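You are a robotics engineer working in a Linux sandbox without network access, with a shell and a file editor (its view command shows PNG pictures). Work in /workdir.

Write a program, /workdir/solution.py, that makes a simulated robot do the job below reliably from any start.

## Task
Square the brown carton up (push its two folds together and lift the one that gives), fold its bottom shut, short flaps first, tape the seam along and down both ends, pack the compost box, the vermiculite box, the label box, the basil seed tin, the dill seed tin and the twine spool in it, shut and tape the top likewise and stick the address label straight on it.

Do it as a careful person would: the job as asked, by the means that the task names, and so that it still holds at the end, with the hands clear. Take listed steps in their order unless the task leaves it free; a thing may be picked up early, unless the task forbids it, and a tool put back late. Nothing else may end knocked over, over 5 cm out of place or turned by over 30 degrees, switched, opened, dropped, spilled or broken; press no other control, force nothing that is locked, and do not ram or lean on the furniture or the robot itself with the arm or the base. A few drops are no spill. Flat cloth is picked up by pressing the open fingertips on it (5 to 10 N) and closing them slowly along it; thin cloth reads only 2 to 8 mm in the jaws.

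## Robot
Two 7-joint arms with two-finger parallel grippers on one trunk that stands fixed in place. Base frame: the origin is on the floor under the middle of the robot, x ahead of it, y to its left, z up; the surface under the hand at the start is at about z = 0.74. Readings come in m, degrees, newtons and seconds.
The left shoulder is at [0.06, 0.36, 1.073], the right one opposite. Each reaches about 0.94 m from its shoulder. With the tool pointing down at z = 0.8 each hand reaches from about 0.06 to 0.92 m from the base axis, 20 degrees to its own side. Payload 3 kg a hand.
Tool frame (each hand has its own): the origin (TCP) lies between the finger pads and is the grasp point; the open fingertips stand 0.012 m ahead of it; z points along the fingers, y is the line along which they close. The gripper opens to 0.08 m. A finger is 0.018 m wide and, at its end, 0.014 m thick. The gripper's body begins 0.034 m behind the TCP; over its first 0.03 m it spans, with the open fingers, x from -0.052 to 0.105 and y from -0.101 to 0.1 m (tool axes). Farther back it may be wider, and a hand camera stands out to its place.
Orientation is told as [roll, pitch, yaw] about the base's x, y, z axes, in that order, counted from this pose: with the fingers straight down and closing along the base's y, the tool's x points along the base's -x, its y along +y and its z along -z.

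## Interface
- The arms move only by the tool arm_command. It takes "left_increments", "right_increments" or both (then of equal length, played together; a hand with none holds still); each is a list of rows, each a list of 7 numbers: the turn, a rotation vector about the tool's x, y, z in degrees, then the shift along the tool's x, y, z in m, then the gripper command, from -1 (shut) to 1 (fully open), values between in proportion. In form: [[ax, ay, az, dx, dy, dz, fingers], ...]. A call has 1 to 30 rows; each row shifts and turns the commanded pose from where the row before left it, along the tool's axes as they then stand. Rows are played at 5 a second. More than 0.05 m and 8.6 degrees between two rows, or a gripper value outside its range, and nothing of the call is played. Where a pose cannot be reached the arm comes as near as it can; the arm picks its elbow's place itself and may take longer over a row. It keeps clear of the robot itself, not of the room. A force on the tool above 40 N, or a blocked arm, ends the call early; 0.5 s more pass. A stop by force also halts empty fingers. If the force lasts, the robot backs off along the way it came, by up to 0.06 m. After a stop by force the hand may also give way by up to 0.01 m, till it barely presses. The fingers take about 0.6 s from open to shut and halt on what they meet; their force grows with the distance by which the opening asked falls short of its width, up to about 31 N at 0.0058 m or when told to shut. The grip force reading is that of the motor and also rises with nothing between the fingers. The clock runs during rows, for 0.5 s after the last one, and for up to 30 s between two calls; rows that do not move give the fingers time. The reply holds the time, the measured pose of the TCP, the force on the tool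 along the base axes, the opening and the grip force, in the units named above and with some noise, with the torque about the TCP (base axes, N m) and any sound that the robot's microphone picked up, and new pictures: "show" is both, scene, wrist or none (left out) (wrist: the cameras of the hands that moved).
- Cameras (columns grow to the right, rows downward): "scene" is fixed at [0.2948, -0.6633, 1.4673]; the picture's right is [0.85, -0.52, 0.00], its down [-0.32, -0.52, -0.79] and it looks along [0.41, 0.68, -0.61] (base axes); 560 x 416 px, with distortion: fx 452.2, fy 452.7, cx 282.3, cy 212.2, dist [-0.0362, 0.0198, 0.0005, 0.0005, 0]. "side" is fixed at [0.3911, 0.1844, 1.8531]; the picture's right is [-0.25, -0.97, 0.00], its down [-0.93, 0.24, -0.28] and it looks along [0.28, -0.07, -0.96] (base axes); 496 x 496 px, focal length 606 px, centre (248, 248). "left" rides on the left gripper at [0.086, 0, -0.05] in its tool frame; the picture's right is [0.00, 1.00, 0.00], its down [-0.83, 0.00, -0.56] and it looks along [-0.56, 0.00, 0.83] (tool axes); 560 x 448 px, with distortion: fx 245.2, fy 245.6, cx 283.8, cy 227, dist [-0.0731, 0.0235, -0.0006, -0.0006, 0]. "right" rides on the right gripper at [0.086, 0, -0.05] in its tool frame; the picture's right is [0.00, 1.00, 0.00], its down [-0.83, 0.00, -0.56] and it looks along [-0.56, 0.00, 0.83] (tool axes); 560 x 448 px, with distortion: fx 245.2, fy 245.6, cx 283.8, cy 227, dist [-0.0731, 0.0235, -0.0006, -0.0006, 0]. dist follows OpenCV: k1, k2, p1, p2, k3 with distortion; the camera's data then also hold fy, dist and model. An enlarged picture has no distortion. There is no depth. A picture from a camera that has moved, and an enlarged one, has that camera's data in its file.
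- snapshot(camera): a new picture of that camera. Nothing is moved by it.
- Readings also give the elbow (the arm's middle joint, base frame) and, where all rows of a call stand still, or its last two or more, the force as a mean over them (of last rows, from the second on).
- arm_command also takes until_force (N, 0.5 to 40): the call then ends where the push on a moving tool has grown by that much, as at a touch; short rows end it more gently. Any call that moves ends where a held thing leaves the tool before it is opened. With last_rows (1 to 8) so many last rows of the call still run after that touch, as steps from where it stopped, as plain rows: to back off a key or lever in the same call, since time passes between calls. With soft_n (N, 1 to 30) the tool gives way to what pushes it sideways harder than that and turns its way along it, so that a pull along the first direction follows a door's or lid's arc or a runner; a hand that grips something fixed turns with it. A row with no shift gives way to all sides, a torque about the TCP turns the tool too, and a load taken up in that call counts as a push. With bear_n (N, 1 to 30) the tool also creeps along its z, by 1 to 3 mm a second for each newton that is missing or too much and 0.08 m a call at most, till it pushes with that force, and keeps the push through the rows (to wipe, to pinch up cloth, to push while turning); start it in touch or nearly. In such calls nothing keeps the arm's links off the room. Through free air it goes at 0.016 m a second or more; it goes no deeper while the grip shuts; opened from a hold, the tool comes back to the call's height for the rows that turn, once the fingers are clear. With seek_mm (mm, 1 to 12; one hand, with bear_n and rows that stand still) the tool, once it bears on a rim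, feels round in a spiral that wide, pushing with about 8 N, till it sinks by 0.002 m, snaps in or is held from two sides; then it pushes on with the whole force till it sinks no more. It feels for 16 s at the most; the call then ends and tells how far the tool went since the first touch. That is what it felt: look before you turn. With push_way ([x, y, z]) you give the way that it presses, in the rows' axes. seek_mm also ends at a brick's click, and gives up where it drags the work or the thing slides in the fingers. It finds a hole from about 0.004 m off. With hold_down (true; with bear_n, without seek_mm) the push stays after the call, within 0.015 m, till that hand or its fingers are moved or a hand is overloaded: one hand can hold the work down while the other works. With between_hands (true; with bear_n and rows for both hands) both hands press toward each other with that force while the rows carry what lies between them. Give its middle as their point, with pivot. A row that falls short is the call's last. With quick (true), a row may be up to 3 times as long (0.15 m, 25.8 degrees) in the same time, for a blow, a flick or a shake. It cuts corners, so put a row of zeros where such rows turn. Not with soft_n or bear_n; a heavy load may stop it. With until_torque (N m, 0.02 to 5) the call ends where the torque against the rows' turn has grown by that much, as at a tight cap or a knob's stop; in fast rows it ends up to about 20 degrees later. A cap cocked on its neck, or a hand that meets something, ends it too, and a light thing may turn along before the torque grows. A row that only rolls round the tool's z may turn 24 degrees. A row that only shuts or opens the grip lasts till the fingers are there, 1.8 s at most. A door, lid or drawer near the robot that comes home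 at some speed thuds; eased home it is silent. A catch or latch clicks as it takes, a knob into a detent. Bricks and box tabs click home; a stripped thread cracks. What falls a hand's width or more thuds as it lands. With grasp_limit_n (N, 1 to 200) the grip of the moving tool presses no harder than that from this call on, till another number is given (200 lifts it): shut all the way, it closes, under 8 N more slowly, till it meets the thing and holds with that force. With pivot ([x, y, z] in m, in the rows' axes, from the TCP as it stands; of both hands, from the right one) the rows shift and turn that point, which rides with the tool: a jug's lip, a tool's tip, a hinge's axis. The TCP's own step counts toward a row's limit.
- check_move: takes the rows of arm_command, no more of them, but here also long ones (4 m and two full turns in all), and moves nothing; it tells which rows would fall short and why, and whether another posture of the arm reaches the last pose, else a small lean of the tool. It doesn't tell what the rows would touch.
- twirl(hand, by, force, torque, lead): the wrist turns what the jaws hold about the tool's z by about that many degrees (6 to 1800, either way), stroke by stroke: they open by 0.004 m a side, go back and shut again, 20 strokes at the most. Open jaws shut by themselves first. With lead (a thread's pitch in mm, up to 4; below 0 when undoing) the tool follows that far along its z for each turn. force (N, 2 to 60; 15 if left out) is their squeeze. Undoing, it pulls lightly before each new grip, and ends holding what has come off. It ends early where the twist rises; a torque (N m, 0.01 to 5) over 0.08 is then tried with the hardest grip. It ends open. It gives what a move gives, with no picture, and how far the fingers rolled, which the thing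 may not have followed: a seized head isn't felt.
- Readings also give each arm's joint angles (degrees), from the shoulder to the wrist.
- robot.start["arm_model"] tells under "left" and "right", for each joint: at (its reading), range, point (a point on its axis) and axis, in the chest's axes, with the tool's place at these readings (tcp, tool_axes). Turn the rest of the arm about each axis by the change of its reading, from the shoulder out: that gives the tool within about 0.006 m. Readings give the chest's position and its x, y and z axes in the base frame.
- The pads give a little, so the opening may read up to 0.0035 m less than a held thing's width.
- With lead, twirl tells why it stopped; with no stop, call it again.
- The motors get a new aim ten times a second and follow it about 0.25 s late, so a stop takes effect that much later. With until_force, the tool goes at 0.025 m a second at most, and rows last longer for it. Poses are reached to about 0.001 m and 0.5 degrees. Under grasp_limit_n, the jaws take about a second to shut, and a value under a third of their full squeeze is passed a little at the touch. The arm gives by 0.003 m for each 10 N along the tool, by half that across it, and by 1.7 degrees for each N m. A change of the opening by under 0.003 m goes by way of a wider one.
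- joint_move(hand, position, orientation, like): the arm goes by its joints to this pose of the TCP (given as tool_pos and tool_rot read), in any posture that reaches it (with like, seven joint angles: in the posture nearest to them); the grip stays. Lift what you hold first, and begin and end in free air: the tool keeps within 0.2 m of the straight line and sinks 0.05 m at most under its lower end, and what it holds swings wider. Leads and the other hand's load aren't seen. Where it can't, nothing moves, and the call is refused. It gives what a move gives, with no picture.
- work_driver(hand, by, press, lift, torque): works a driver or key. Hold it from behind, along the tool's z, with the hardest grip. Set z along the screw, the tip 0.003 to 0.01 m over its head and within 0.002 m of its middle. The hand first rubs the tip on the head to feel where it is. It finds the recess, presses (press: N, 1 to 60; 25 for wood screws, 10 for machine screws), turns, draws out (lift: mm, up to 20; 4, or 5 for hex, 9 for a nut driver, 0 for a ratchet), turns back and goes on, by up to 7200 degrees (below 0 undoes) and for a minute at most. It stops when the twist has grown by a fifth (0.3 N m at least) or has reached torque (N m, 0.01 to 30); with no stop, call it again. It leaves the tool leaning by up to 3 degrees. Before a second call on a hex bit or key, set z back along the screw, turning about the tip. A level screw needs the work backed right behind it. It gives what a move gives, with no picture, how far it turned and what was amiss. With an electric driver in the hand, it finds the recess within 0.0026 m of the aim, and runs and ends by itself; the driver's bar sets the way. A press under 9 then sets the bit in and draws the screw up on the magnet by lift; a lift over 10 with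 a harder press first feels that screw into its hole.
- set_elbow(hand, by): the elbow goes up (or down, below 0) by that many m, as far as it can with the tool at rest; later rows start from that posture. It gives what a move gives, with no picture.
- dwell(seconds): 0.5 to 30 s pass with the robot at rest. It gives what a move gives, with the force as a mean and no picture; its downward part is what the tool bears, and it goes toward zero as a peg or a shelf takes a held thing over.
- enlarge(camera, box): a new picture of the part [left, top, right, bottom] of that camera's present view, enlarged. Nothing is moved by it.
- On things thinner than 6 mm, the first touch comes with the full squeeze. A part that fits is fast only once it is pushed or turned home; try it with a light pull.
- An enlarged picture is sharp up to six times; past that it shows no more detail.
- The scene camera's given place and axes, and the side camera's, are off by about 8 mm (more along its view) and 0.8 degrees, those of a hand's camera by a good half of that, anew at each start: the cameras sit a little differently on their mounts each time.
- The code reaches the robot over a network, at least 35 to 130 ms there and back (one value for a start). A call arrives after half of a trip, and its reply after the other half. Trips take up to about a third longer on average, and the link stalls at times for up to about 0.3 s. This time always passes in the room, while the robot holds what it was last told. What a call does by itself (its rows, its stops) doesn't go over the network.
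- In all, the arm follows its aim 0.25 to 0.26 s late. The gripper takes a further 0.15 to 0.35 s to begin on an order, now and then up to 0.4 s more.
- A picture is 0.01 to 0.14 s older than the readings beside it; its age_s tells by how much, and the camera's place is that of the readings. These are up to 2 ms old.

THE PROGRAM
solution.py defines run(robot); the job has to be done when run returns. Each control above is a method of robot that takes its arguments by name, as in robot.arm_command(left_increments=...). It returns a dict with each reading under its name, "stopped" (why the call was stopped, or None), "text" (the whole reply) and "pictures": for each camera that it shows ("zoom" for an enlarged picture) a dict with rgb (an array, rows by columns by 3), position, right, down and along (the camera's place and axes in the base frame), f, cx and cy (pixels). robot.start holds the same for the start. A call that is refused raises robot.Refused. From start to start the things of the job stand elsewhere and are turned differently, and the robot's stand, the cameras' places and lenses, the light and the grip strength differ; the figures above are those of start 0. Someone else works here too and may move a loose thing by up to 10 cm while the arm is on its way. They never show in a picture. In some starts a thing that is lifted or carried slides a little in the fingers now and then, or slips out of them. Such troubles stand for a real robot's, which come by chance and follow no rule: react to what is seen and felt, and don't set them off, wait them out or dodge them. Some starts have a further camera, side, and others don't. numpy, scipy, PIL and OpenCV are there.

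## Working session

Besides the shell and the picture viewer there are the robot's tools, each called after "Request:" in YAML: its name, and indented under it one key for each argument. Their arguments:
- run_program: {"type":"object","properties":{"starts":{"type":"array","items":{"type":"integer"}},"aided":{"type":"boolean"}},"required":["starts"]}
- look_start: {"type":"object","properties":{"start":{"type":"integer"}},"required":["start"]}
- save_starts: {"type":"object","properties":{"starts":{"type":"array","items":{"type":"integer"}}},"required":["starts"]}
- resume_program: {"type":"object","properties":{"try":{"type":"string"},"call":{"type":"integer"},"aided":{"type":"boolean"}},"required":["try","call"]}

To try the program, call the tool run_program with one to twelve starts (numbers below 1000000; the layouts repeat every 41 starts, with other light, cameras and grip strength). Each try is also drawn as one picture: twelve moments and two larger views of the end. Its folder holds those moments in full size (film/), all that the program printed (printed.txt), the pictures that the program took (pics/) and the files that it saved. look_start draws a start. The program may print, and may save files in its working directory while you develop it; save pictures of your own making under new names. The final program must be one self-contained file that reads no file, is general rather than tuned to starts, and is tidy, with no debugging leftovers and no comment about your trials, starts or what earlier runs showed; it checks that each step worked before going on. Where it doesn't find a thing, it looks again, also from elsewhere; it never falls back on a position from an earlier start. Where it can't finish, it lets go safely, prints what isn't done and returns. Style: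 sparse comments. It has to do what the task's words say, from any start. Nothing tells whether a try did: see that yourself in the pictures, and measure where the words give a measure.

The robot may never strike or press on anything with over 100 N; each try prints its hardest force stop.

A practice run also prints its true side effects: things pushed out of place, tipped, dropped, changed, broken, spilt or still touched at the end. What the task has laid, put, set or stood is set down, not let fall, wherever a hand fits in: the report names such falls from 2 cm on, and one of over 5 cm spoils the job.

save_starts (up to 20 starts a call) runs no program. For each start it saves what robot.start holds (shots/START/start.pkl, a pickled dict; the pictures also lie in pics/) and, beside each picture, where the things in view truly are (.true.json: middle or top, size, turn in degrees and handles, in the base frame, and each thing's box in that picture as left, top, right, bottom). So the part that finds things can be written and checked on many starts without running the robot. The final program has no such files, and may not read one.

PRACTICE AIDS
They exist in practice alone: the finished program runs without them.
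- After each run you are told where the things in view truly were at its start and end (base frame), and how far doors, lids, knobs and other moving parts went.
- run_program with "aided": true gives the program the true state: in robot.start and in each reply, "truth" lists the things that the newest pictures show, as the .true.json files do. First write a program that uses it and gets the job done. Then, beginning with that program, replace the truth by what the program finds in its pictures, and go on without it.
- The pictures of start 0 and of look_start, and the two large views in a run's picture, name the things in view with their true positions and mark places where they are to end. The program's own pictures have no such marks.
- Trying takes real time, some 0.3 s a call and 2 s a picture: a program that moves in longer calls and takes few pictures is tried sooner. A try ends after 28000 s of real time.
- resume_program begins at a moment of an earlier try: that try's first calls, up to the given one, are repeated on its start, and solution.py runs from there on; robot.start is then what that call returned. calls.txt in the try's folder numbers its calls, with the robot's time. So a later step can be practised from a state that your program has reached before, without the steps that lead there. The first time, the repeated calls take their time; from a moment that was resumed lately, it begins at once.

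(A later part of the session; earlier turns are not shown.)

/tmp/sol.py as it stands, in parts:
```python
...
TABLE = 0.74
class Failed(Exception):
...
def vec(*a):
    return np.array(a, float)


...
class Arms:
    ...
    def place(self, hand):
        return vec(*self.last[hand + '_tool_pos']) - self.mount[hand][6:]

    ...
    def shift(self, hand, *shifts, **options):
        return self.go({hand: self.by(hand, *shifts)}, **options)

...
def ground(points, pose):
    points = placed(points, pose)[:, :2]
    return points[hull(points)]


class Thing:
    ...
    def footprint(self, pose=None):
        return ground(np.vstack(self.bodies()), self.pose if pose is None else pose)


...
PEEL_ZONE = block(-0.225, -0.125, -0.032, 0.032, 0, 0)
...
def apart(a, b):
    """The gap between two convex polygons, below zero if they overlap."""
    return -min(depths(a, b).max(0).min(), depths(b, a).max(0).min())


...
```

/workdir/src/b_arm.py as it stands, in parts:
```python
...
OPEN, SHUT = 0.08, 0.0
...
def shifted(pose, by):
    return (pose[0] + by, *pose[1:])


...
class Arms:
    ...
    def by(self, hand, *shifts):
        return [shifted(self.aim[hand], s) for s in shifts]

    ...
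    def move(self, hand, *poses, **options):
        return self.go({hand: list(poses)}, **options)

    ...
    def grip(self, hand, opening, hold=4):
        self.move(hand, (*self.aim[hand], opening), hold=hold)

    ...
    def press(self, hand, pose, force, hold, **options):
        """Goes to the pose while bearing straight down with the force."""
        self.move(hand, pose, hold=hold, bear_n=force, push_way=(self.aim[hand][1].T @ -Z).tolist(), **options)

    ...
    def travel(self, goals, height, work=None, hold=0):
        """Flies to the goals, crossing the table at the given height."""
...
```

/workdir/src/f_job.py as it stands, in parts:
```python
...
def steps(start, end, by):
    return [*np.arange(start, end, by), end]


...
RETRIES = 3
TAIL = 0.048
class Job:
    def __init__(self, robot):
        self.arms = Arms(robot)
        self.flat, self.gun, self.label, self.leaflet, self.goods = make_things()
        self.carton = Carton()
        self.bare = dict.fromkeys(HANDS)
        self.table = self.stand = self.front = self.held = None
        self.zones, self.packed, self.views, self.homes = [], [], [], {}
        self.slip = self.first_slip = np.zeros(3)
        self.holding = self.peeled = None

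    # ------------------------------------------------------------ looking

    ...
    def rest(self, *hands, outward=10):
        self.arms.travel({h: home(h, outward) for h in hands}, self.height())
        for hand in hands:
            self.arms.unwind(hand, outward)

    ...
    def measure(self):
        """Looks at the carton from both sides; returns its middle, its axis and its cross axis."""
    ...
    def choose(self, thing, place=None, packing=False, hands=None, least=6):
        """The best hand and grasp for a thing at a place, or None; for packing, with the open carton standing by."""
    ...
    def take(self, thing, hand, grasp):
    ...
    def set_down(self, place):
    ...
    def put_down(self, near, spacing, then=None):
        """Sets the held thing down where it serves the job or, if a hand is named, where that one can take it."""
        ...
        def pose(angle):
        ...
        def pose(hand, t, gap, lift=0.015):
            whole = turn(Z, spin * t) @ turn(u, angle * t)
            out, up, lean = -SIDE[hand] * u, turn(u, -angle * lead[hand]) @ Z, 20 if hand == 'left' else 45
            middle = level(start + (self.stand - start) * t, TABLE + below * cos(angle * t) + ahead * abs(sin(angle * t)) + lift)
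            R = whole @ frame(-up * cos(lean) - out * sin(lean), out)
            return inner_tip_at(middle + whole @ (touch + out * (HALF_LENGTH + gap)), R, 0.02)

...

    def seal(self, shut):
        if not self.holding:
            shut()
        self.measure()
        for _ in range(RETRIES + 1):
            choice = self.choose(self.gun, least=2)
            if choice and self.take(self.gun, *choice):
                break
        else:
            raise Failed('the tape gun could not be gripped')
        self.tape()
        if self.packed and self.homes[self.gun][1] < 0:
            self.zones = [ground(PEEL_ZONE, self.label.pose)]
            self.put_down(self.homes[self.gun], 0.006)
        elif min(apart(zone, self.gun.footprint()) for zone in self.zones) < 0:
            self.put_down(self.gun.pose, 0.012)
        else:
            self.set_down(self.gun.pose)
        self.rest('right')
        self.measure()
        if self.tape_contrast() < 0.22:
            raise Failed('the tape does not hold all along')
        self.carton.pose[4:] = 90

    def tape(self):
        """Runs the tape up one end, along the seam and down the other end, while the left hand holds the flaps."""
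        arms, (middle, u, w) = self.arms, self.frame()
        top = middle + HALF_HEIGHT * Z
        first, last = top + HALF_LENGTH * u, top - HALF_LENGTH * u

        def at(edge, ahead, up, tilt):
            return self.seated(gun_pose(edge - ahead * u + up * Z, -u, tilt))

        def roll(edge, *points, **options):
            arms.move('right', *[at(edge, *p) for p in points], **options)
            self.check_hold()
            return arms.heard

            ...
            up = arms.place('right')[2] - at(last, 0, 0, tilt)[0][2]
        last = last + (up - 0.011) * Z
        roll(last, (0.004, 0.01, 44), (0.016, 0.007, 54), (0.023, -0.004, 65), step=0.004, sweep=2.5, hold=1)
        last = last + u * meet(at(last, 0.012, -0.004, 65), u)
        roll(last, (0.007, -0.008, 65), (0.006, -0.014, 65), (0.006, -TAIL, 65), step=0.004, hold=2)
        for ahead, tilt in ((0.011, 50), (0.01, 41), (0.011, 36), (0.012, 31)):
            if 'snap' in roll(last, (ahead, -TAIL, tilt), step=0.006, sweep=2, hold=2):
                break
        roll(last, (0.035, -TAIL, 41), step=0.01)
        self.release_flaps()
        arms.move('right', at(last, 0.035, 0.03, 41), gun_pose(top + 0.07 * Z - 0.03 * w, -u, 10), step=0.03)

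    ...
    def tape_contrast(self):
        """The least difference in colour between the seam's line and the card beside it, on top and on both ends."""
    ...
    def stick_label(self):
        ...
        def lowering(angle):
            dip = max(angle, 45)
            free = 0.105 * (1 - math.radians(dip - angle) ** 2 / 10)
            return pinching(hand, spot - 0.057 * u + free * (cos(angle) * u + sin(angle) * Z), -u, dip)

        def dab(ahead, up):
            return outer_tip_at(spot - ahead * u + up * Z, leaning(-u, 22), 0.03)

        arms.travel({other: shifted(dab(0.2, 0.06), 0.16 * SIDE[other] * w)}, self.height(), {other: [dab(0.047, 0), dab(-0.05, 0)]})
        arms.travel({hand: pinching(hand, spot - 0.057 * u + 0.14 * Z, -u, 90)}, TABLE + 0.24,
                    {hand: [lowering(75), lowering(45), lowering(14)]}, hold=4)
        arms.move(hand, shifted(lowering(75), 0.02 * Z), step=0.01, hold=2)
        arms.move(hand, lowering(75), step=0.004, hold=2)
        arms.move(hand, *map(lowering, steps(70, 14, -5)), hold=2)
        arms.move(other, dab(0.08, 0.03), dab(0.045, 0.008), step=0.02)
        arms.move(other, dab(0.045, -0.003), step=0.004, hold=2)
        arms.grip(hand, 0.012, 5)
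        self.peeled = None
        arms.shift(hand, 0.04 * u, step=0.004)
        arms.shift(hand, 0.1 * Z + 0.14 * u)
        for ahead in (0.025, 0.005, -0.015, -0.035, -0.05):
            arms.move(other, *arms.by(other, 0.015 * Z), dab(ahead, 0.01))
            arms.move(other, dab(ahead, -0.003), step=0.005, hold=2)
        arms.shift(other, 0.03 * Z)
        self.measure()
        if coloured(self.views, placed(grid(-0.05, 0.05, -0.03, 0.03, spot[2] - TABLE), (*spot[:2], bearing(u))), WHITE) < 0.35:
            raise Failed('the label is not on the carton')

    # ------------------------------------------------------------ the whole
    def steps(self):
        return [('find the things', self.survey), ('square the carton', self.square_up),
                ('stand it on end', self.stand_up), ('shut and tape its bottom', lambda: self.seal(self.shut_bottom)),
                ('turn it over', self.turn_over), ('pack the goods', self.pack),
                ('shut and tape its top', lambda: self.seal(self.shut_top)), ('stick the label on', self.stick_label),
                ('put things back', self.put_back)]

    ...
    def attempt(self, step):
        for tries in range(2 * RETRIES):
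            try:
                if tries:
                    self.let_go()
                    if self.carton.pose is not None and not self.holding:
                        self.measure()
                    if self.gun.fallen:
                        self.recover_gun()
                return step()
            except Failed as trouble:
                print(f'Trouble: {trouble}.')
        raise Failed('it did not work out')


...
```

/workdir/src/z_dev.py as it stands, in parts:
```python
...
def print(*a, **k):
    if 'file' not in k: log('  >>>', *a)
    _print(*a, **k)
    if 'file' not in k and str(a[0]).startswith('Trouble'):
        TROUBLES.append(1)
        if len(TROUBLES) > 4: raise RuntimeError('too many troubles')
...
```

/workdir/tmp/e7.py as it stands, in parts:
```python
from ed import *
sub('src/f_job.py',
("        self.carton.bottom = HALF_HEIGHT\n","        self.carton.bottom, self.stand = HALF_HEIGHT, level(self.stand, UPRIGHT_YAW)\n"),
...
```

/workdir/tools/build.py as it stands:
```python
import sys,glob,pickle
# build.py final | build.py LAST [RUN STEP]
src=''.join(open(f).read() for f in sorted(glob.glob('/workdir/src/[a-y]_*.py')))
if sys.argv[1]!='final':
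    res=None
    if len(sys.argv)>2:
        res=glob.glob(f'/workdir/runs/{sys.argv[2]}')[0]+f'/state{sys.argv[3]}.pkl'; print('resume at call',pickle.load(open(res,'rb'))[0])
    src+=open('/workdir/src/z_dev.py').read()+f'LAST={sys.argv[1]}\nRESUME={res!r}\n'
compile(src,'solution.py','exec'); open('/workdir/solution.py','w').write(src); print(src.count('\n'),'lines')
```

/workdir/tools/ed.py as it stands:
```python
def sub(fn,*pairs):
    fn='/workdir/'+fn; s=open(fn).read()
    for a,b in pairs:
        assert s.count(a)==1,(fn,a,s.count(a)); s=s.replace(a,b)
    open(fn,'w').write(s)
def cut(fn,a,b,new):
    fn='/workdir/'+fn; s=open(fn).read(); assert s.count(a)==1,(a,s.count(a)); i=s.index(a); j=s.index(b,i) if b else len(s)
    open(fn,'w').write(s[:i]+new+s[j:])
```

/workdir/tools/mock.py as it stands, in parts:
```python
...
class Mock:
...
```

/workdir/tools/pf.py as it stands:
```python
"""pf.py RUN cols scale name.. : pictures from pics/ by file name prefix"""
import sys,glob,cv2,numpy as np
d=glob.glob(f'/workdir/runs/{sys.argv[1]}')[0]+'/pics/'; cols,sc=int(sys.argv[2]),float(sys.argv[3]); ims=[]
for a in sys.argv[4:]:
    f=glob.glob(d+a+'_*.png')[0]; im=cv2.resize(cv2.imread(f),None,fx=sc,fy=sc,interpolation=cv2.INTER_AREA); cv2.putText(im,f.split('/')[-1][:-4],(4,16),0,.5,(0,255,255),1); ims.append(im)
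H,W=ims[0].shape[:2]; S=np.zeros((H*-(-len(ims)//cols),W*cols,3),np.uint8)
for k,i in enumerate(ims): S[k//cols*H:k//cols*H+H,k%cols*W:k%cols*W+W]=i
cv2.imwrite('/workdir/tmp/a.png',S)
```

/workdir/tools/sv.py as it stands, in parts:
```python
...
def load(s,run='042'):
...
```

View /workdir/tmp/a.png

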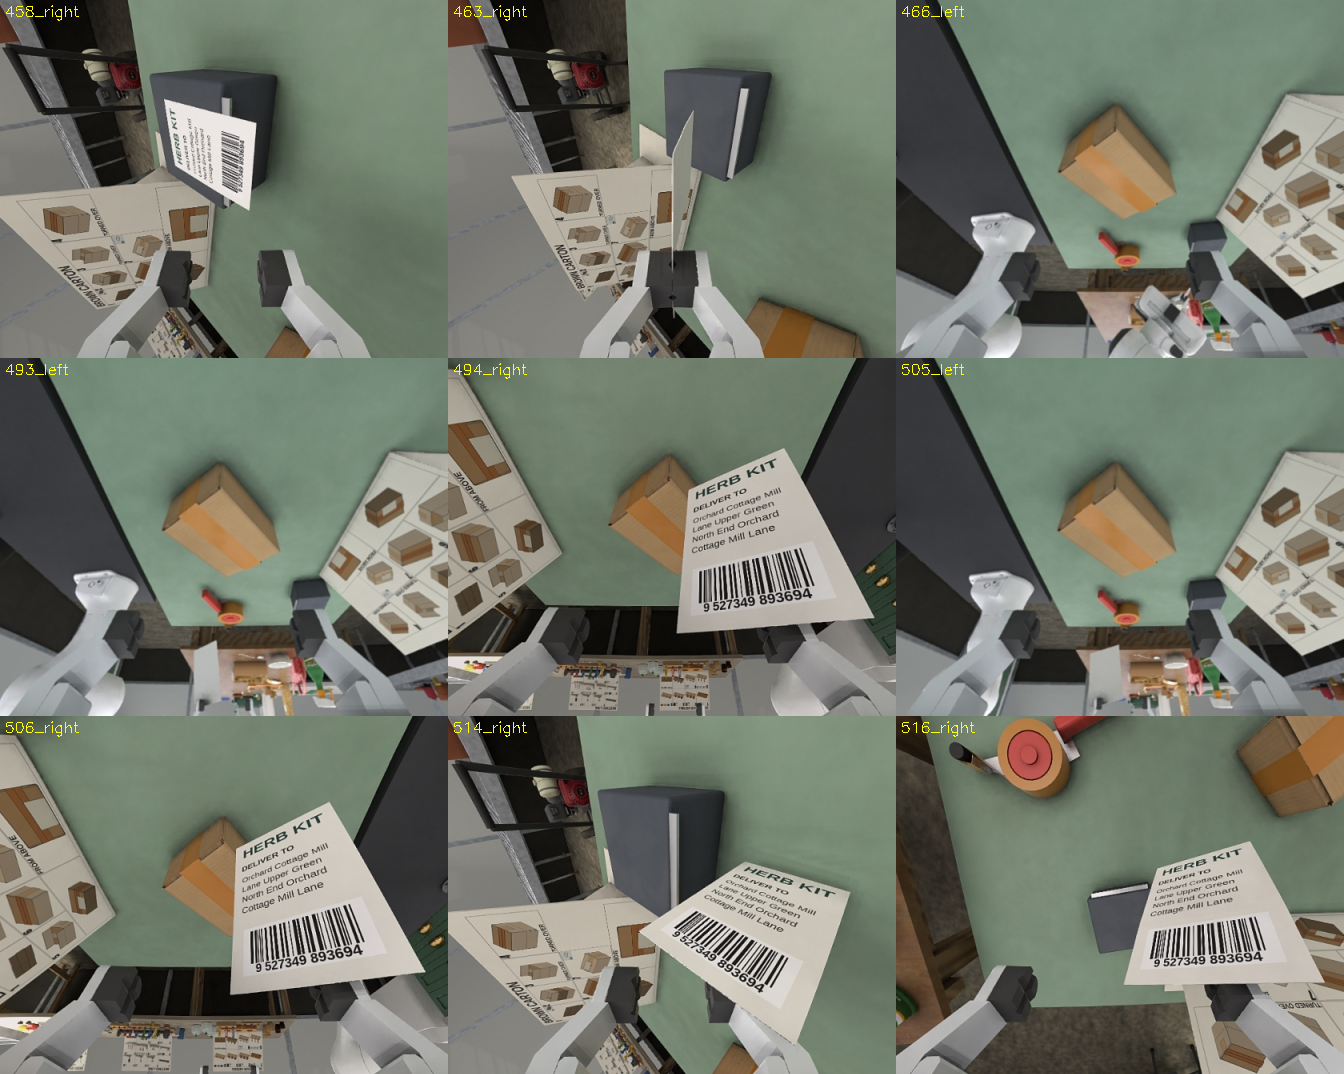

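```bash
cd /workdir && for r in runs/05[13-9]_* runs/060_*; do [ -f $r/log.txt ] && grep -q "stick_label" $r/log.txt && { echo -n "${r#runs/} "; awk '/===== 7/,/===== 8/' $r/log.txt | grep -v "joint_move\|PIC\|travel\|peel_label\|measure" | grep stick_label | sed -n '3,14p' | sed 's/.*|\([lr]\) \[[^,]*,[^,]*,\([^]]*\)\] F\[\([^]]*\)\].*/\1 \2 \3/' | awk '{split($3,f,","); printf "%s%s:%.0f ", $1, substr($2,3), f[3]}'; echo; }; done; awk '/===== 7/,/===== 8/' runs/060_start209/log.txt | grep -v "PIC" | sed 's/attempt:[0-9]*//' | cut -c1-190 | sed -n '14,32p'
```

```text
051_start13 r882:0 l871:2 l862:-0 r882:-0 r883:0 r982:0 l876:-0 l862:0 l876:0 l862:1 l875:0 l862:0 
051_start2 r882:1 l873:-0 l864:-0 r882:0 r882:0 r982:-0 l876:-0 l863:-1 l876:-0 l863:-0 l876:-0 l863:0 
051_start25 r882:0 l869:1 l86:4 r882:0 r882:-1 r983:-0 l872:0 l86:3 l872:1 l86:3 l871:-0 l86:3 
053_start118 r882:0 l871:0 l86:0 r882:0 r882:0 r983:0 l874:1 l86:1 l873:-0 l86:-0 l873:0 l861:1 
053_start124 l882:1 r873:-0 r862:1 l882:0 l882:0 l984:1 r873:-0 r861:0 r873:-0 r86:-0 r874:1 r861:0 
053_start128 r883:-0 l872:1 l861:-0 r883:-0 r882:-1 r981:0 l875:0 l861:1 l874:-0 l861:1 l874:-0 l861:-0 
053_start141 r882:0 l868:-0 l861:0 r882:0 r883:0 r981:1 l873:0 l86:1 l873:-1 l861:0 l874:0 l862:0 
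054_start137 r881:-1 l869:-1 l86:3 r881:0 r881:-0 r982:-0 l872:0 l86:4 l872:0 l86:1 l872:-0 l86:1 
054_start161 r882:1 l871:-0 l86:0 r882:0 r882:-0 r982:-0 l873:1 l86:0 l873:-0 l86:0 l874:-0 l861:-1 
057_start134 r882:1 l872:0 l86:-0 r882:0 r882:0 r981:-1 l874:-0 l861:-1 l873:1 l86:-0 l873:-0 l86:0 
057_start152 r882:-0 l869:0 l86:4 r882:-1 r882:-0 r982:1 l871:-1 l86:3 l871:0 l86:2 l871:1 l86:3 
057_start156 l882:-0 r872:-0 r861:0 l882:1 l882:-1 l981:0 r875:0 r862:0 r875:0 r862:1 r876:0 r862:1 
059_start208 r882:-0 l873:0 l862:1 r882:0 r882:0 r982:-0 l874:0 l862:-0 l875:-0 l862:-1 l875:0 l862:-0 
059_start215 r883:-0 l87:1 l86:-0 r883:0 r883:-1 r985:-1 l873:-1 l86:1 l873:0 l86:0 l873:0 l861:0 
059_start236 l883:-0 r873:-0 r862:0 l883:0 l882:0 l981:-0 r874:0 r862:-0 r876:-0 r862:-0 r875:1 r862:-1 
060_start209 r882:1 l87:0 l86:2 r882:-0 r881:0 r983:0 l873:0 l86:0 l873:0 l86:-0 l872:-0 l86:4 
060_start211 r882:-0 l872:-0 l861:1 r882:-0 r883:-0 r979:-0 l872:-1 l86:-0 l873:-0 l861:-1 l875:1 l862:0 
060_start213 r883:-1 l874:0 l862:-1 r883:-1 r882:0 r98:0 l875:1 l862:1 l875:-0 l862:-1 l876:-0 l863:0 
429 908.2 >stick_label:2024>travel:434 |r [0.456,0.042,1.0] F[-0.4,0.0,0.2] g0.000 q[-12,14,60,120,-15,54,-160]
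430 910.0 >stick_label:2026 |r [0.475,0.017,0.982] F[-0.1,0.0,0.6] g0.000 q[-23,18,64,123,-1,48,-175]
431 912.0 >stick_label:2027 |r [0.474,0.018,0.962] F[0.3,-0.6,0.1] g0.000 q[-21,20,62,124,-4,46,-174]
432 915.6 >stick_label:2028 |r [0.52,-0.045,0.882] F[0.8,-0.2,0.9] g0.000 q[-37,50,64,120,-1,47,-194]
433 919.0 >stick_label:2029 |l [0.466,0.03,0.87] F[-1.2,0.4,0.5] g0.030 q[44,14,1,142,49,4,-57]
434 920.7 >stick_label:2030 |l [0.466,0.029,0.86] F[-0.7,1.3,2.5] g0.030 q[42,16,4,141,52,3,-60]
435 922.7 >stick_label:2031>grip:343 |r [0.52,-0.045,0.882] F[-0.3,0.5,-0.2] g0.012 q[-37,50,64,120,-1,47,-194]
436 925.3 >stick_label:2033 |r [0.543,-0.076,0.881] F[0.0,0.8,0.0] g0.012 q[-41,53,65,117,-5,51,-194]
437 926.7 >stick_label:2034 |r [0.627,-0.19,0.983] F[-0.5,1.0,0.4] g0.012 q[-48,51,68,100,-4,75,-197]
438 927.7 >stick_label:2036 |l [0.477,0.013,0.873] F[-0.1,0.0,0.4] g0.030 q[47,16,-2,139,44,5,-52]
439 929.3 >stick_label:2037 |l [0.477,0.013,0.86] F[-0.2,0.3,0.3] g0.030 q[47,18,-1,138,50,4,-57]
440 930.3 >stick_label:2036 |l [0.489,-0.004,0.873] F[-0.4,0.1,0.5] g0.030 q[51,18,-6,135,43,7,-50]
441 932.0 >stick_label:2037 |l [0.49,-0.004,0.86] F[-0.5,0.6,-0.1] g0.030 q[49,20,-3,134,46,6,-53]
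442 933.0 >stick_label:2036 |l [0.501,-0.021,0.872] F[0.7,0.5,-0.1] g0.030 q[52,20,-8,132,41,8,-47]
443 934.6 >stick_label:2037 |l [0.502,-0.019,0.86] F[-0.6,0.5,3.5] g0.030 q[50,22,-5,131,43,7,-50]
444 935.6 >stick_label:2036 |l [0.513,-0.036,0.873] F[-0.1,-1.1,0.8] g0.030 q[53,22,-9,128,38,10,-44]
445 937.2 >stick_label:2037 |l [0.514,-0.035,0.86] F[-0.3,0.8,1.0] g0.030 q[51,24,-6,128,40,8,-47]
446 938.3 >stick_label:2036 |l [0.521,-0.047,0.872] F[-1.3,-0.1,0.2] g0.030 q[54,24,-9,126,37,11,-43]
447 939.9 >stick_label:2037 |l [0.522,-0.047,0.86] F[0.4,-0.8,2.7] g0.030 q[52,26,-7,125,39,10,-44]
```

```bash
cd /workdir && PYTHONPATH=tools python3 - <<'E'
from ed import *
sub('src/f_job.py',
('''        arms.move(other, dab(0.045, -0.003), step=0.004, hold=2)
''','''        press_on(0.045, 7)
'''),
('''            arms.move(other, dab(ahead, -0.003), step=0.005, hold=2)
''','''            press_on(ahead, 5)
'''),
('''        arms.travel({other: shifted(dab(0.2, 0.06)''','''        def press_on(ahead, force):
            arms.move(other, dab(ahead, -0.003), step=0.005)
            arms.press(other, arms.aim[other], force, 5)

        arms.travel({other: shifted(dab(0.2, 0.06)'''),
('''arms.move(other, *arms.by(other, 0.015 * Z), dab(ahead, 0.01))''','''arms.move(other, *arms.by(other, 0.02 * Z), dab(ahead, 0.01))'''),
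('''            raise Failed('the label is not on the carton')
''','''            arms.grip(hand, SHUT, 5)  # its glue keeps it on the finger, where it can be pinched again
            self.peeled = hand
            raise Failed('the label is not on the carton')
'''),
)
E
grep -h "coloured" runs/05[3-9]*/log.txt runs/060*/log.txt | awk '{printf "%.2f ", $2}'; echo; sed -n '/def steer/,$p' src/b_arm.py; python3 tools/mock.py 17 31 2>&1 | grep -v "wrist spin" | cut -c1-160
```

```text
0.00 0.82 0.00 0.85 0.00 0.81 0.01 0.84 0.00 0.83 0.00 0.74 0.02 0.88 0.02 0.86 0.00 0.83 0.01 0.83 0.01 0.86 0.00 0.89 0.00 0.85 0.00 0.82 0.00 0.83 
    def steer(self, hand, way, work=(), bias=twisted):
        """Follows the way by short joint moves, ending in a posture that suits the work."""
        model, start, reached, routes = self.models[hand], self.aim[hand], 0, []
        for winding in windings(hand, self.joints(hand), [start] + way):
            approach = [start] * 5 + between([start] + winding) + [way[-1][:2]] * 3
            routes.append((*route(model, hand, self.joints(hand), approach, between(way[-1:] + list(work)), bias), approach))
        _, chain, approach = min(routes, key=lambda r: r[0])
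        if not chain:
            raise Failed(f'the {hand} arm cannot reach there')
        for k, pose in enumerate(approach):
            if k + 1 < len(approach):
                straight = kinematics(model, np.linspace(self.joints(hand), chain[k + 1], 5))[0]
                aside = np.linalg.norm(straight[:, None] - [a[0] for a in approach[reached:k + 2]], axis=-1).min(1).max()
                if aside < 0.03 and np.abs(chain[k + 1] - self.joints(hand)).max() < 55:
                    continue
            if self.joint_move(hand, pose, chain[k]):
                reached = k
        if not self.arrived(hand, way[-1]):
            self.move(hand, *approach[reached:], hold=1)
        if not self.arrived(hand, way[-1]):
            raise Failed(f'the {hand} arm did not get into its posture')
        self.aim[hand] = way[-1][:2]

    def fly(self, ways, work=None, hold=0):
        """Moves through free air; by the joints where the arm would meet a limit on the way or in the work after it."""
        work, easy = work or {}, {}
        for h, way in ways.items():
            for winding in windings(h, self.joints(h), [self.aim[h]] + way):
                q, least = followed(self.models[h], self.joints(h)[None], winding)
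                later = followed(self.models[h], q, between(way[-1:] + work.get(h, [])))[1]
                if least[0] > 1 and later[0] > (7 if h in work else 4):
                    easy.setdefault(h, winding)
        if easy:
            self.go(easy, hold=hold)
        for h in sorted(ways, key=lambda h: h in easy):
            if h not in easy:
                self.steer(h, ways[h], work.get(h, ()))
            elif not self.arrived(h, ways[h][-1]):
                self.steer(h, ways[h][-1:], work.get(h, ()))
            if ways[h][-1][2:] not in ((), (None,), (self.opening[h],)):
                self.grip(h, ways[h][-1][2], 2)

    def travel(self, goals, height, work=None, hold=0):
        """Flies to the goals, crossing the table at the given height."""
        def aloft(hand, p, R):
            out = level(p - SHOULDER[hand], 0)
            least, most = 0.36 + max(0, 0.2 * R[:, 2] @ unit(out)), np.interp(height, (0.92, 1), (0.74, 0.64))
            return p if p[2] >= height else level(SHOULDER[hand] + unit(out) * np.clip(dist(out), least, most), height)

        ways = {}
        for h, goal in goals.items():
            p, R = self.aim[h]
            lift = next((up for up in (0.06, 0.03) if natural(h, p + up * Z, R)[1] > 5), 0)
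            ways[h] = [(p + min(lift, height - p[2]) * Z, R), (aloft(h, p, R), R)] if p[2] < height - 0.01 else []
            ways[h] += [(aloft(h, *goal[:2]), *goal[1:]), goal] if goal[0][2] < height else [goal]
        self.fly(ways, work, hold)

    def joint_move(self, hand, pose, posture):
        self.bearing.pop(hand, None)
        angles = Rotation.from_matrix(pose[1] @ DOWN.T).as_euler('xyz', degrees=True)
        try:
            self.last = self.robot.joint_move(hand=hand, position=(pose[0] + self.mount[hand][6:]).tolist(),
                                              orientation=angles.tolist(), like=posture.tolist())
        except self.robot.Refused:
            return False
        self.resync(hand)
        if self.last['stopped']:
            raise Failed(self.last['stopped'].split(';')[0])
        return True

    def unwind(self, hand, outward):
        """Straightens an arm that is at home."""
        pose, posture = home(hand, outward), vec(-outward, 0, 0, 117, 0, 63, -90 - outward)
        if abs(self.joints(hand)[1]) > 25:
            self.last = self.robot.set_elbow(hand=hand, by=0.4)
            self.resync(hand)
        if np.abs(self.joints(hand) - posture).max() > 12:
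            self.joint_move(hand, shifted(pose, 0.04 * Z), posture)

    def untwist(self, hand):
        """An arm's posture drifts as it works; tells whether it could be set right on the spot."""
        q, posture = self.joints(hand), natural(hand, *self.aim[hand])[0]
        off = np.inf if posture is None else np.abs(q - posture).max()
        return off < 12 or off < 75 and self.joint_move(hand, self.aim[hand], posture)
17 done 460 calls 956 s; cpu 19 jm 59 elbow 3
31 done 660 calls 1292 s; cpu 57 jm 79 elbow 2
```

View /workdir/runs/061_start217/film.png

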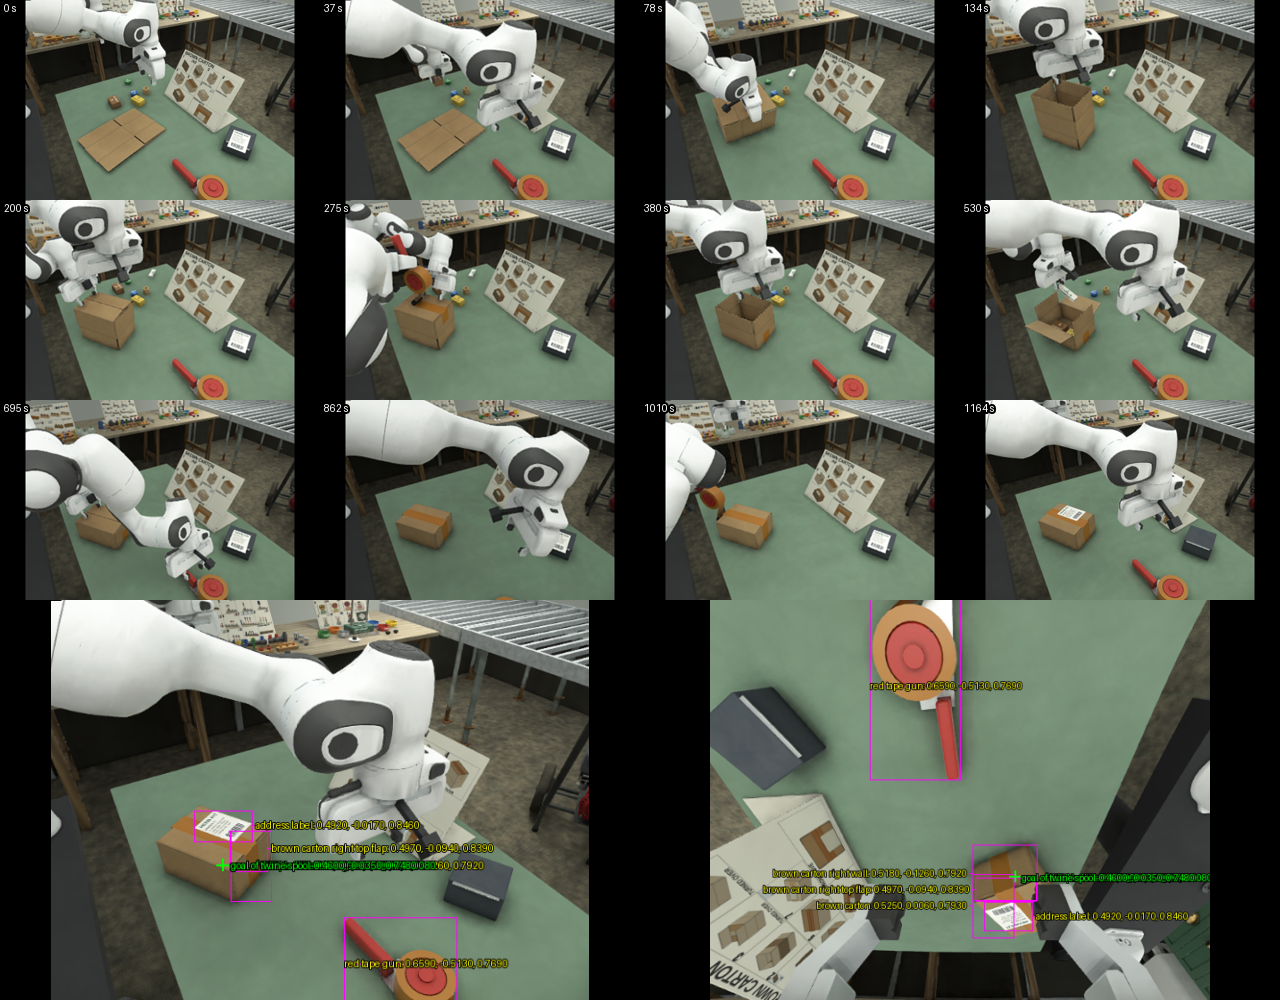

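```bash
cd /workdir && PYTHONPATH=tools python3 - <<'E'
from ed import *
cut('src/f_job.py','    def seal(self, shut):','    def tape(self):','''    def seal(self, shut):
        if not self.taped:
            if not self.holding:
                shut()
            self.measure()
            self.take_gun()
            self.tape()
        self.stow_gun()
        self.rest('right')
        self.measure()
        self.taped = False
        if self.tape_contrast() < 0.22:
            raise Failed('the tape does not hold all along')
        self.carton.pose[4:] = 90

    def take_gun(self):
        for _ in range(RETRIES + 1):
            if not self.held and (choice := self.choose(self.gun, hands=['right'], least=2)):
                self.take(self.gun, *choice)
        if not self.held:
            raise Failed('the tape gun could not be gripped')

    def stow_gun(self):
        """Lays the gun out of the way or, once the top is taped, back in its place."""
        gun = self.gun
        back = self.packed and self.homes[gun][1] < 0
        if back:
            self.zones = [ground(PEEL_ZONE, self.label.pose)]
        if back or min(apart(zone, gun.footprint()) for zone in self.zones) < 0:
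            self.take_gun()
            self.put_down(*((self.homes[gun], 0.006) if back else (gun.pose, 0.012)))
        elif self.held:
            self.set_down(gun.pose)

''')
sub('src/f_job.py',
('''        roll(last, (0.035, -TAIL, 41), step=0.01)
''','''        self.taped = True
        roll(last, (0.035, -TAIL, 41), step=0.01)
'''),
('''        self.holding = self.peeled = None
''','''        self.holding = self.peeled = None
        self.taped = False
'''),
('for tries in range(2 * RETRIES):','for tries in range(3 * RETRIES):'),
)
E
grep -n "def seal" -B3 -A3 src/f_job.py | head; python3 --version
cat > tmp/mslip.py <<'E'
import sys; N=int(sys.argv[1]); sys.argv=['x']
__name__='m'; exec(open('/workdir/tools/mock.py').read()); FAST=True
lay=pickle.load(open(f'/workdir/tmp/lays/{N}.pkl','rb'))
m=Mock(lay,True); job=m.job=Job(m); t0=time.time()
def find(t,*a,**k):
    if t.pose is None: t.pose=lay[0][t.name].copy()
    return True
follow=lambda *a:True; agreement=lambda *a:(1,1); fit=lambda *a,**k:0; hub_slip=lambda v:np.zeros(3); Job.tape_contrast=lambda j:1
L=[0]
def coloured(v,p,c):
    if len(v)>1: L[0]+=1
    return float(len(v)>1 and L[0]>1)
bare_cells=lambda v:np.c_[lay[1],np.full(len(lay[1]),TABLE)]
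drop=[]
def find_fallen(t,*a):
    if drop: t.pose=drop.pop()
    return True
_sd=Job.set_down; seen=set()
def sd(j,place):
    if j.taped and len(j.packed) not in seen:
        seen.add(len(j.packed)); m.held.pop('right'); m.g['right']=0; drop.append(vec(.52,-.33,-70)); j.arms.shift('right',.001*Z); raise Failed('mock slip')
    _sd(j,place)
Job.set_down=sd
_t=Job.tape
def tp(j): print('taping'); _t(j)
Job.tape=tp
for name,step in job.steps(): job.attempt(step); print(name,m.n,job.gun.pose)
for k,v in m.notes.items():
    if not (k[1].startswith("arms close") and v[0]>.03 or 'spin' in k[1]): print('    ',v[2],*k,round(v[0],3))
E
python3 tmp/mslip.py 12 2>&1 | tail -24 | cut -c1-170
```

```text
697-
698-    # ------------------------------------------------------------ tape
699-
700:    def seal(self, shut):
701-        if not self.taped:
702-            if not self.holding:
703-                shut()
Python 3.13.15
find the things 20 [ 0.661 -0.514 96.159]
square the carton 65 [ 0.661 -0.514 96.159]
stand it on end 76 [ 0.661 -0.514 96.159]
taping
Trouble: mock slip.
shut and tape its bottom 198 [  0.61   -0.465 -70.   ]
turn it over 219 [  0.61   -0.465 -70.   ]
pack the goods 317 [  0.61   -0.465 -70.   ]
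taping
Trouble: mock slip.
shut and tape its top 438 [ 0.616 -0.529 96.159]
Trouble: the label is not on the carton.
stick the label on 530 [ 0.616 -0.529 96.159]
put things back 548 [ 0.661 -0.514 96.159]
     50 square_up:1638>raise_wall:1626 left ARM near carton -0.026
     78 <lambda>:2072>seal:1822>shut_bottom:1748>splay:1722 right margin j4 4.667
     79 <lambda>:2072>seal:1822>shut_bottom:1748>splay:1723 right margin j4 4.667
```

```bash
cd /workdir && python3 tools/build.py final
```

```text
2180 lines
```

Request:
run_program:
  starts: [224,225,226,227]

```text
start 224: the program ran to its end; ended at 1351 s after 689 calls; force stops 0; side effects: none; picture: runs/062_start224/film.png
truly, at the start (base frame, m): brown carton middle [0.743, 0.056, 0.742], turned 88.0 degrees; compost box middle [0.622, -0.146, 0.76], turned 82.0 degrees; brown carton inside top [0.788, 0.055, 0.819], turned 88.0 degrees; vermiculite box middle [0.852, -0.167, 0.758], turned -156.0 degrees; label box middle [0.676, -0.342, 0.75], turned 95.0 degrees; basil seed tin middle [0.765, -0.303, 0.752], turned 166.0 degrees; dill seed tin middle [0.566, -0.294, 0.752], turned 176.0 degrees; twine spool middle [0.7, -0.118, 0.76], turned -27.0 degrees; address label middle [0.379, 0.39, 0.815], turned 88.0 degrees; brown carton back top flap middle [0.659, 0.208, 0.751], turned to 0.0 degrees (shut 90.0, open 0.0); leaflet middle [0.394, 0.056, 0.873], turned 100.0 degrees; brown carton front top flap middle [0.654, 0.058, 0.742], turned to 0.0 degrees (shut 90.0, open 0.0); brown carton left top flap middle [0.657, 0.028, 0.749], turned to 0.0 degrees (shut 90.0, open 0.0); brown carton back wall middle [0.748, 0.205, 0.751], turned to 178.0 degrees (shut 90.0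, open 0.0); brown carton left wall middle [0.742, 0.025, 0.749], turned to 2.0 degrees (shut 90.0, open 0.0); brown carton back bottom flap middle [0.836, 0.203, 0.751], turned to 0.0 degrees (shut 90.0, open 0.0)
truly, at the end (base frame, m): brown carton middle [0.555, 0.06, 0.792], turned 89.0 degrees; compost box middle [0.613, 0.103, 0.767], turned 89.0 degrees; brown carton inside top [0.632, 0.059, 0.748], turned 89.0 degrees; vermiculite box middle [0.611, 0.011, 0.765], turned -91.0 degrees; label box middle [0.664, 0.08, 0.756], turned 90.0 degrees; basil seed tin middle [0.613, 0.101, 0.8], turned -159.0 degrees; dill seed tin middle [0.608, 0.046, 0.798], turned 45.0 degrees; twine spool middle [0.656, 0.008, 0.767], turned 153.0 degrees; address label middle [0.593, 0.066, 0.845], turned 179.0 degrees; red tape gun middle [0.735, 0.466, 0.769], turned 91.0 degrees; label feeder middle [0.353, 0.391, 0.777], turned 88.0 degrees; brown carton right top flap middle [0.633, 0.129, 0.839], turned to 89.7 degrees (shut 90.0, open 0.0); brown carton right wall middle [0.633, 0.167, 0.792], turned to 89.0 degrees (shut 90.0, open 0.0)
truly, parts that move: brown carton back top flap turns from 90 (shut) to 0 (open) degrees: 0 at the start, -132 to 90.1 on the way, 89.8 at the end; brown carton front top flap turns from 90 (shut) to 0 (open) degrees: 0 at the start, -138.3 to 90.1 on the way, 89.9 at the end; brown carton left top flap turns from 90 (shut) to 0 (open) degrees: 0 at the start, -1.5 to 91.9 on the way, 89.7 at the end; brown carton back wall turns from 90 (shut) to 0 (open) degrees: 178 at the start, 47.1 to 178 on the way, 91 at the end; brown carton left wall turns from 90 (shut) to 0 (open) degrees: 2 at the start, 2 to 92.4 on the way, 89 at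 the end; brown carton back bottom flap turns from 90 (shut) to 0 (open) degrees: 0 at the start, -69.8 to 90.3 on the way, 90 at the end; brown carton right top flap turns from 90 (shut) to 0 (open) degrees: -0 at the start, -0 to 93.5 on the way, 89.7 at the end; brown carton right bottom flap turns from 90 (shut) to 0 (open) degrees: -0 at the start, -0 to 144.9 on the way, 89.7 at the end
The carton is packed, taped and labelled.

start 225: the program ran to its end; ended at 913 s after 462 calls; force stops 0; side effects: none; picture: runs/062_start225/film.png
truly, at the start (base frame, m): brown carton middle [0.57, -0.134, 0.742], turned -133.0 degrees; compost box middle [0.642, 0.246, 0.76], turned 130.0 degrees; brown carton inside top [0.537, -0.103, 0.818], turned -133.0 degrees; vermiculite box middle [0.465, 0.06, 0.758], turned -12.0 degrees; label box middle [0.771, 0.306, 0.75], turned -84.0 degrees; basil seed tin middle [0.606, 0.133, 0.752], turned -30.0 degrees; dill seed tin middle [0.448, 0.144, 0.752], turned 124.0 degrees; twine spool middle [0.551, 0.224, 0.76], turned 2.0 degrees; address label middle [0.859, -0.455, 0.815], turned -107.0 degrees; brown carton back top flap middle [0.532, -0.304, 0.751], turned to 0.0 degrees (shut 90.0, open 0.0); brown carton back wall middle [0.467, -0.243, 0.751], turned to 178.0 degrees (shut 90.0, open 0.0); brown carton right top flap middle [0.509, -0.323, 0.744], turned to -0.0 degrees (shut 90.0, open 0.0); brown carton right wall middle [0.446, -0.265, 0.744], turned to 2.0 degrees (shut 90.0, open 0.0); brown carton front top flap middle [0.634, -0.194, 0.742], turned to 0.0 degrees (shut 90.0, open 0.0); brown carton left top flap middle [0.652, -0.17, 0.748], turned to 0.0 degrees (shut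 90.0, open 0.0); brown carton left wall middle [0.59, -0.112, 0.748], turned to 2.0 degrees (shut 90.0, open 0.0)
truly, at the end (base frame, m): brown carton middle [0.521, 0.013, 0.792], turned -54.0 degrees; compost box middle [0.41, -0.003, 0.767], turned -53.0 degrees; brown carton inside top [0.459, -0.031, 0.748], turned -54.0 degrees; vermiculite box middle [0.473, -0.09, 0.765], turned -55.0 degrees; label box middle [0.468, 0.009, 0.757], turned 128.0 degrees; basil seed tin middle [0.418, -0.009, 0.8], turned -129.0 degrees; address label middle [0.491, -0.016, 0.845], turned 35.0 degrees; red tape gun middle [0.613, -0.545, 0.769], turned -54.0 degrees; label feeder middle [0.884, -0.463, 0.777], turned -107.0 degrees
truly, parts that move: brown carton back top flap turns from 90 (shut) to 0 (open) degrees: 0 at the start, -133.2 to 90.1 on the way, 89.8 at the end; brown carton back wall turns from 90 (shut) to 0 (open) degrees: 178 at the start, 47.5 to 178 on the way, 90.2 at the end; brown carton right top flap turns from 90 (shut) to 0 (open) degrees: -0 at the start, -0 to 96.4 on the way, 89.7 at the end; brown carton right wall turns from 90 (shut) to 0 (open) degrees: 2 at the start, 2 to 132.5 on the way, 89.8 at the end; brown carton front top flap turns from 90 (shut) to 0 (open) degrees: 0 at the start, -134.2 to 90.1 on the way, 90 at the end; brown carton left top flap turns from 90 (shut) to 0 (open) degrees: 0 at the start, -0.9 to 94.5 on the way, 89.7 at the end; brown carton left wall turns from 90 (shut) to 0 (open) degrees: 2 at the start, 2 to 89.9 on the way, 89.8 at the end; brown carton back bottom flap turns from 90 (shut) to 0 (open) degrees: 0 at the start, -68.4 to 90.3 on the way, 90 at the end
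The carton is packed, taped and labelled.

start 226: the program ran to its end; ended at 973 s after 487 calls; force stops 0; side effects: none; picture: runs/062_start226/film.png
truly, at the start (base frame, m): brown carton middle [0.544, -0.024, 0.742], turned -96.0 degrees; compost box middle [0.577, 0.239, 0.76], turned -170.0 degrees; brown carton inside top [0.5, -0.019, 0.818], turned -96.0 degrees; vermiculite box middle [0.874, 0.255, 0.758], turned -124.0 degrees; label box middle [0.499, 0.397, 0.75], turned 29.0 degrees; basil seed tin middle [0.712, 0.282, 0.752], turned -108.0 degrees; dill seed tin middle [0.697, 0.206, 0.752], turned 82.0 degrees; twine spool middle [0.636, 0.387, 0.76], turned 24.0 degrees; address label middle [0.748, -0.38, 0.815], turned -117.0 degrees; brown carton back top flap middle [0.616, -0.183, 0.751], turned to 0.0 degrees (shut 90.0, open 0.0); brown carton back wall middle [0.527, -0.173, 0.751], turned to 178.0 degrees (shut 90.0, open 0.0); brown carton right top flap middle [0.609, -0.212, 0.744], turned to -0.0 degrees (shut 90.0, open 0.0); brown carton right wall middle [0.524, -0.203, 0.744], turned to 2.0 degrees (shut 90.0, open 0.0); brown carton front top flap middle [0.633, -0.034, 0.742], turned to 0.0 degrees (shut 90.0, open 0.0); brown carton left top flap middle [0.632, -0.003, 0.748], turned to 0.0 degrees (shut 90.0, open 0.0); brown carton left wall middle [0.548, 0.006, 0.748], turned to 2.0 degrees (shut 90.0, open 0.0)
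truly, at the end (base frame, m): brown carton middle [0.52, 0.003, 0.792], turned -57.0 degrees; compost box middle [0.418, -0.014, 0.767], turned -57.0 degrees; brown carton inside top [0.456, -0.039, 0.748], turned -57.0 degrees; vermiculite box middle [0.462, -0.091, 0.765], turned -57.0 degrees; basil seed tin middle [0.418, -0.016, 0.8], turned 70.0 degrees; dill seed tin middle [0.448, -0.062, 0.798], turned 104.0 degrees; twine spool middle [0.509, -0.068, 0.774], turned 31.0 degrees; address label middle [0.486, -0.023, 0.845], turned 33.0 degrees; red tape gun middle [0.458, -0.441, 0.769], turned -77.0 degrees; label feeder middle [0.771, -0.392, 0.777], turned -117.0 degrees; teaspoon middle [0.59, -0.8, 0.857], turned -15.0 degrees; bowl of vermiculite middle [0.73, -0.8, 0.875], turned -90.0 degrees
truly, parts that move: brown carton back top flap turns from 90 (shut) to 0 (open) degrees: 0 at the start, -132.9 to 90.1 on the way, 89.8 at the end; brown carton back wall turns from 90 (shut) to 0 (open) degrees: 178 at the start, 46 to 178 on the way, 90.7 at the end; brown carton right top flap turns from 90 (shut) to 0 (open) degrees: -0 at the start, -0 to 95 on the way, 89.7 at the end; brown carton right wall turns from 90 (shut) to 0 (open) degrees: 2 at the start, 2 to 134 on the way, 89.3 at the end; brown carton front top flap turns from 90 (shut) to 0 (open) degrees: 0 at the start, -131.9 to 90.1 on the way, 90 at the end; brown carton left top flap turns from 90 (shut) to 0 (open) degrees: 0 at the start, -1.8 to 99.4 on the way, 89.7 at the end; brown carton left wall turns from 90 (shut) to 0 (open) degrees: 2 at the start, 2 to 90.8 on the way, 89.3 at the end; brown carton back bottom flap turns from 90 (shut) to 0 (open) degrees: 0 at the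 start, -69.6 to 90.3 on the way, 90 at the end
The carton is packed, taped and labelled.

start 227: the program ran to its end; ended at 1000 s after 549 calls; force stops 5, the hardest at 40 N; side effects: none; picture: runs/062_start227/film.png
truly, at the start (base frame, m): brown carton middle [0.64, 0.006, 0.742], turned -99.0 degrees; compost box middle [0.476, 0.372, 0.76], turned 17.0 degrees; brown carton inside top [0.596, 0.013, 0.818], turned -99.0 degrees; vermiculite box middle [0.622, 0.186, 0.758], turned 80.0 degrees; label box middle [0.526, 0.261, 0.75], turned -144.0 degrees; basil seed tin middle [0.7, 0.404, 0.752], turned -73.0 degrees; dill seed tin middle [0.584, 0.402, 0.752], turned 112.0 degrees; twine spool middle [0.864, 0.37, 0.76], turned -176.0 degrees; address label middle [0.875, -0.34, 0.815], turned -83.0 degrees; brown carton back wall middle [0.616, -0.142, 0.751], turned to 178.0 degrees (shut 90.0, open 0.0); brown carton back bottom flap middle [0.528, -0.128, 0.751], turned to 0.0 degrees (shut 90.0, open 0.0); brown carton back top flap middle [0.704, -0.156, 0.751], turned to 0.0 degrees (shut 90.0, open 0.0); brown carton left wall middle [0.645, 0.036, 0.748], turned to 2.0 degrees (shut 90.0, open 0.0); brown carton front bottom flap middle [0.552, 0.02, 0.742], turned to 0.0 degrees (shut 90.0, open 0.0); brown carton front top flap middle [0.728, -0.008, 0.742], turned to 0.0 degrees (shut 90.0, open 0.0); brown carton left bottom flap middle [0.561, 0.049, 0.748], turned to 0.0 degrees (shut 90.0, open 0.0)
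truly, at the end (base frame, m): brown carton middle [0.397, -0.075, 0.866], turned -54.0 degrees; compost box middle [0.476, 0.372, 0.76], turned 17.0 degrees; brown carton inside top [0.459, -0.03, 0.911], turned -54.0 degrees; vermiculite box middle [0.622, 0.186, 0.758], turned 80.0 degrees; label box middle [0.524, 0.292, 0.75], turned -144.0 degrees; basil seed tin middle [0.7, 0.404, 0.752], turned -73.0 degrees; dill seed tin middle [0.584, 0.402, 0.752], turned 112.0 degrees; twine spool middle [0.849, 0.37, 0.76], turned -176.0 degrees; address label middle [0.875, -0.34, 0.815], turned -83.0 degrees; red tape gun middle [0.59, -0.472, 0.767], turned 101.0 degrees; teaspoon middle [0.64, -0.75, 0.857], turned -15.0 degrees; bowl of vermiculite middle [0.78, -0.75, 0.875], turned -90.0 degrees; brown carton right wall middle [0.523, -0.117, 0.866], turned to 89.4 degrees (shut 90.0, open 0.0); brown carton right bottom flap middle [0.5, -0.086, 0.913], turned to 90.0 degrees (shut 90.0, open 0.0); label feeder middle [0.901, -0.337, 0.777], turned -83.0 degrees
truly, parts that move: brown carton back wall turns from 90 (shut) to 0 (open) degrees: 178 at the start, 47.2 to 178 on the way, 90.6 at the end; brown carton back bottom flap turns from 90 (shut) to 0 (open) degrees: 0 at the start, -69.5 to 90.3 on the way, 90.3 at the end; brown carton back top flap turns from 90 (shut) to 0 (open) degrees: 0 at the start, 0 to 1 on the way, 1 at the end; brown carton left wall turns from 90 (shut) to 0 (open) degrees: 2 at the start, 2 to 90.1 on the way, 89.4 at the end; brown carton front bottom flap turns from 90 (shut) to 0 (open) degrees: 0 at the start, -69.4 to 90.3 on the way, 90.2 at the end; brown carton front top flap turns from 90 (shut) to 0 (open) degrees: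 0 at the start, 0 to 1.1 on the way, 0.6 at the end; brown carton left bottom flap turns from 90 (shut) to 0 (open) degrees: 0 at the start, 0 to 147.7 on the way, 90 at the end; brown carton right wall turns from 90 (shut) to 0 (open) degrees: 2 at the start, 2 to 132.8 on the way, 89.4 at the end
Trouble: stopped (right hand): the held thing left the tool.
Trouble: the fallen tape gun could not be laid ready.
Trouble: the fallen tape gun could not be laid ready.
Trouble: the fallen tape gun could not be laid ready.
Trouble: the fallen tape gun could not be laid ready.
Trouble: the fallen tape gun could not be laid ready.
Trouble: the fallen tape gun could not be laid ready.
Trouble: the fallen tape gun could not be laid ready.
Trouble: the fallen tape gun could not be laid ready.
Stopped: it did not work out. Not done: shut and tape its bottom, turn it over, pack the goods, shut and tape its top, stick the label on, put things back.
```

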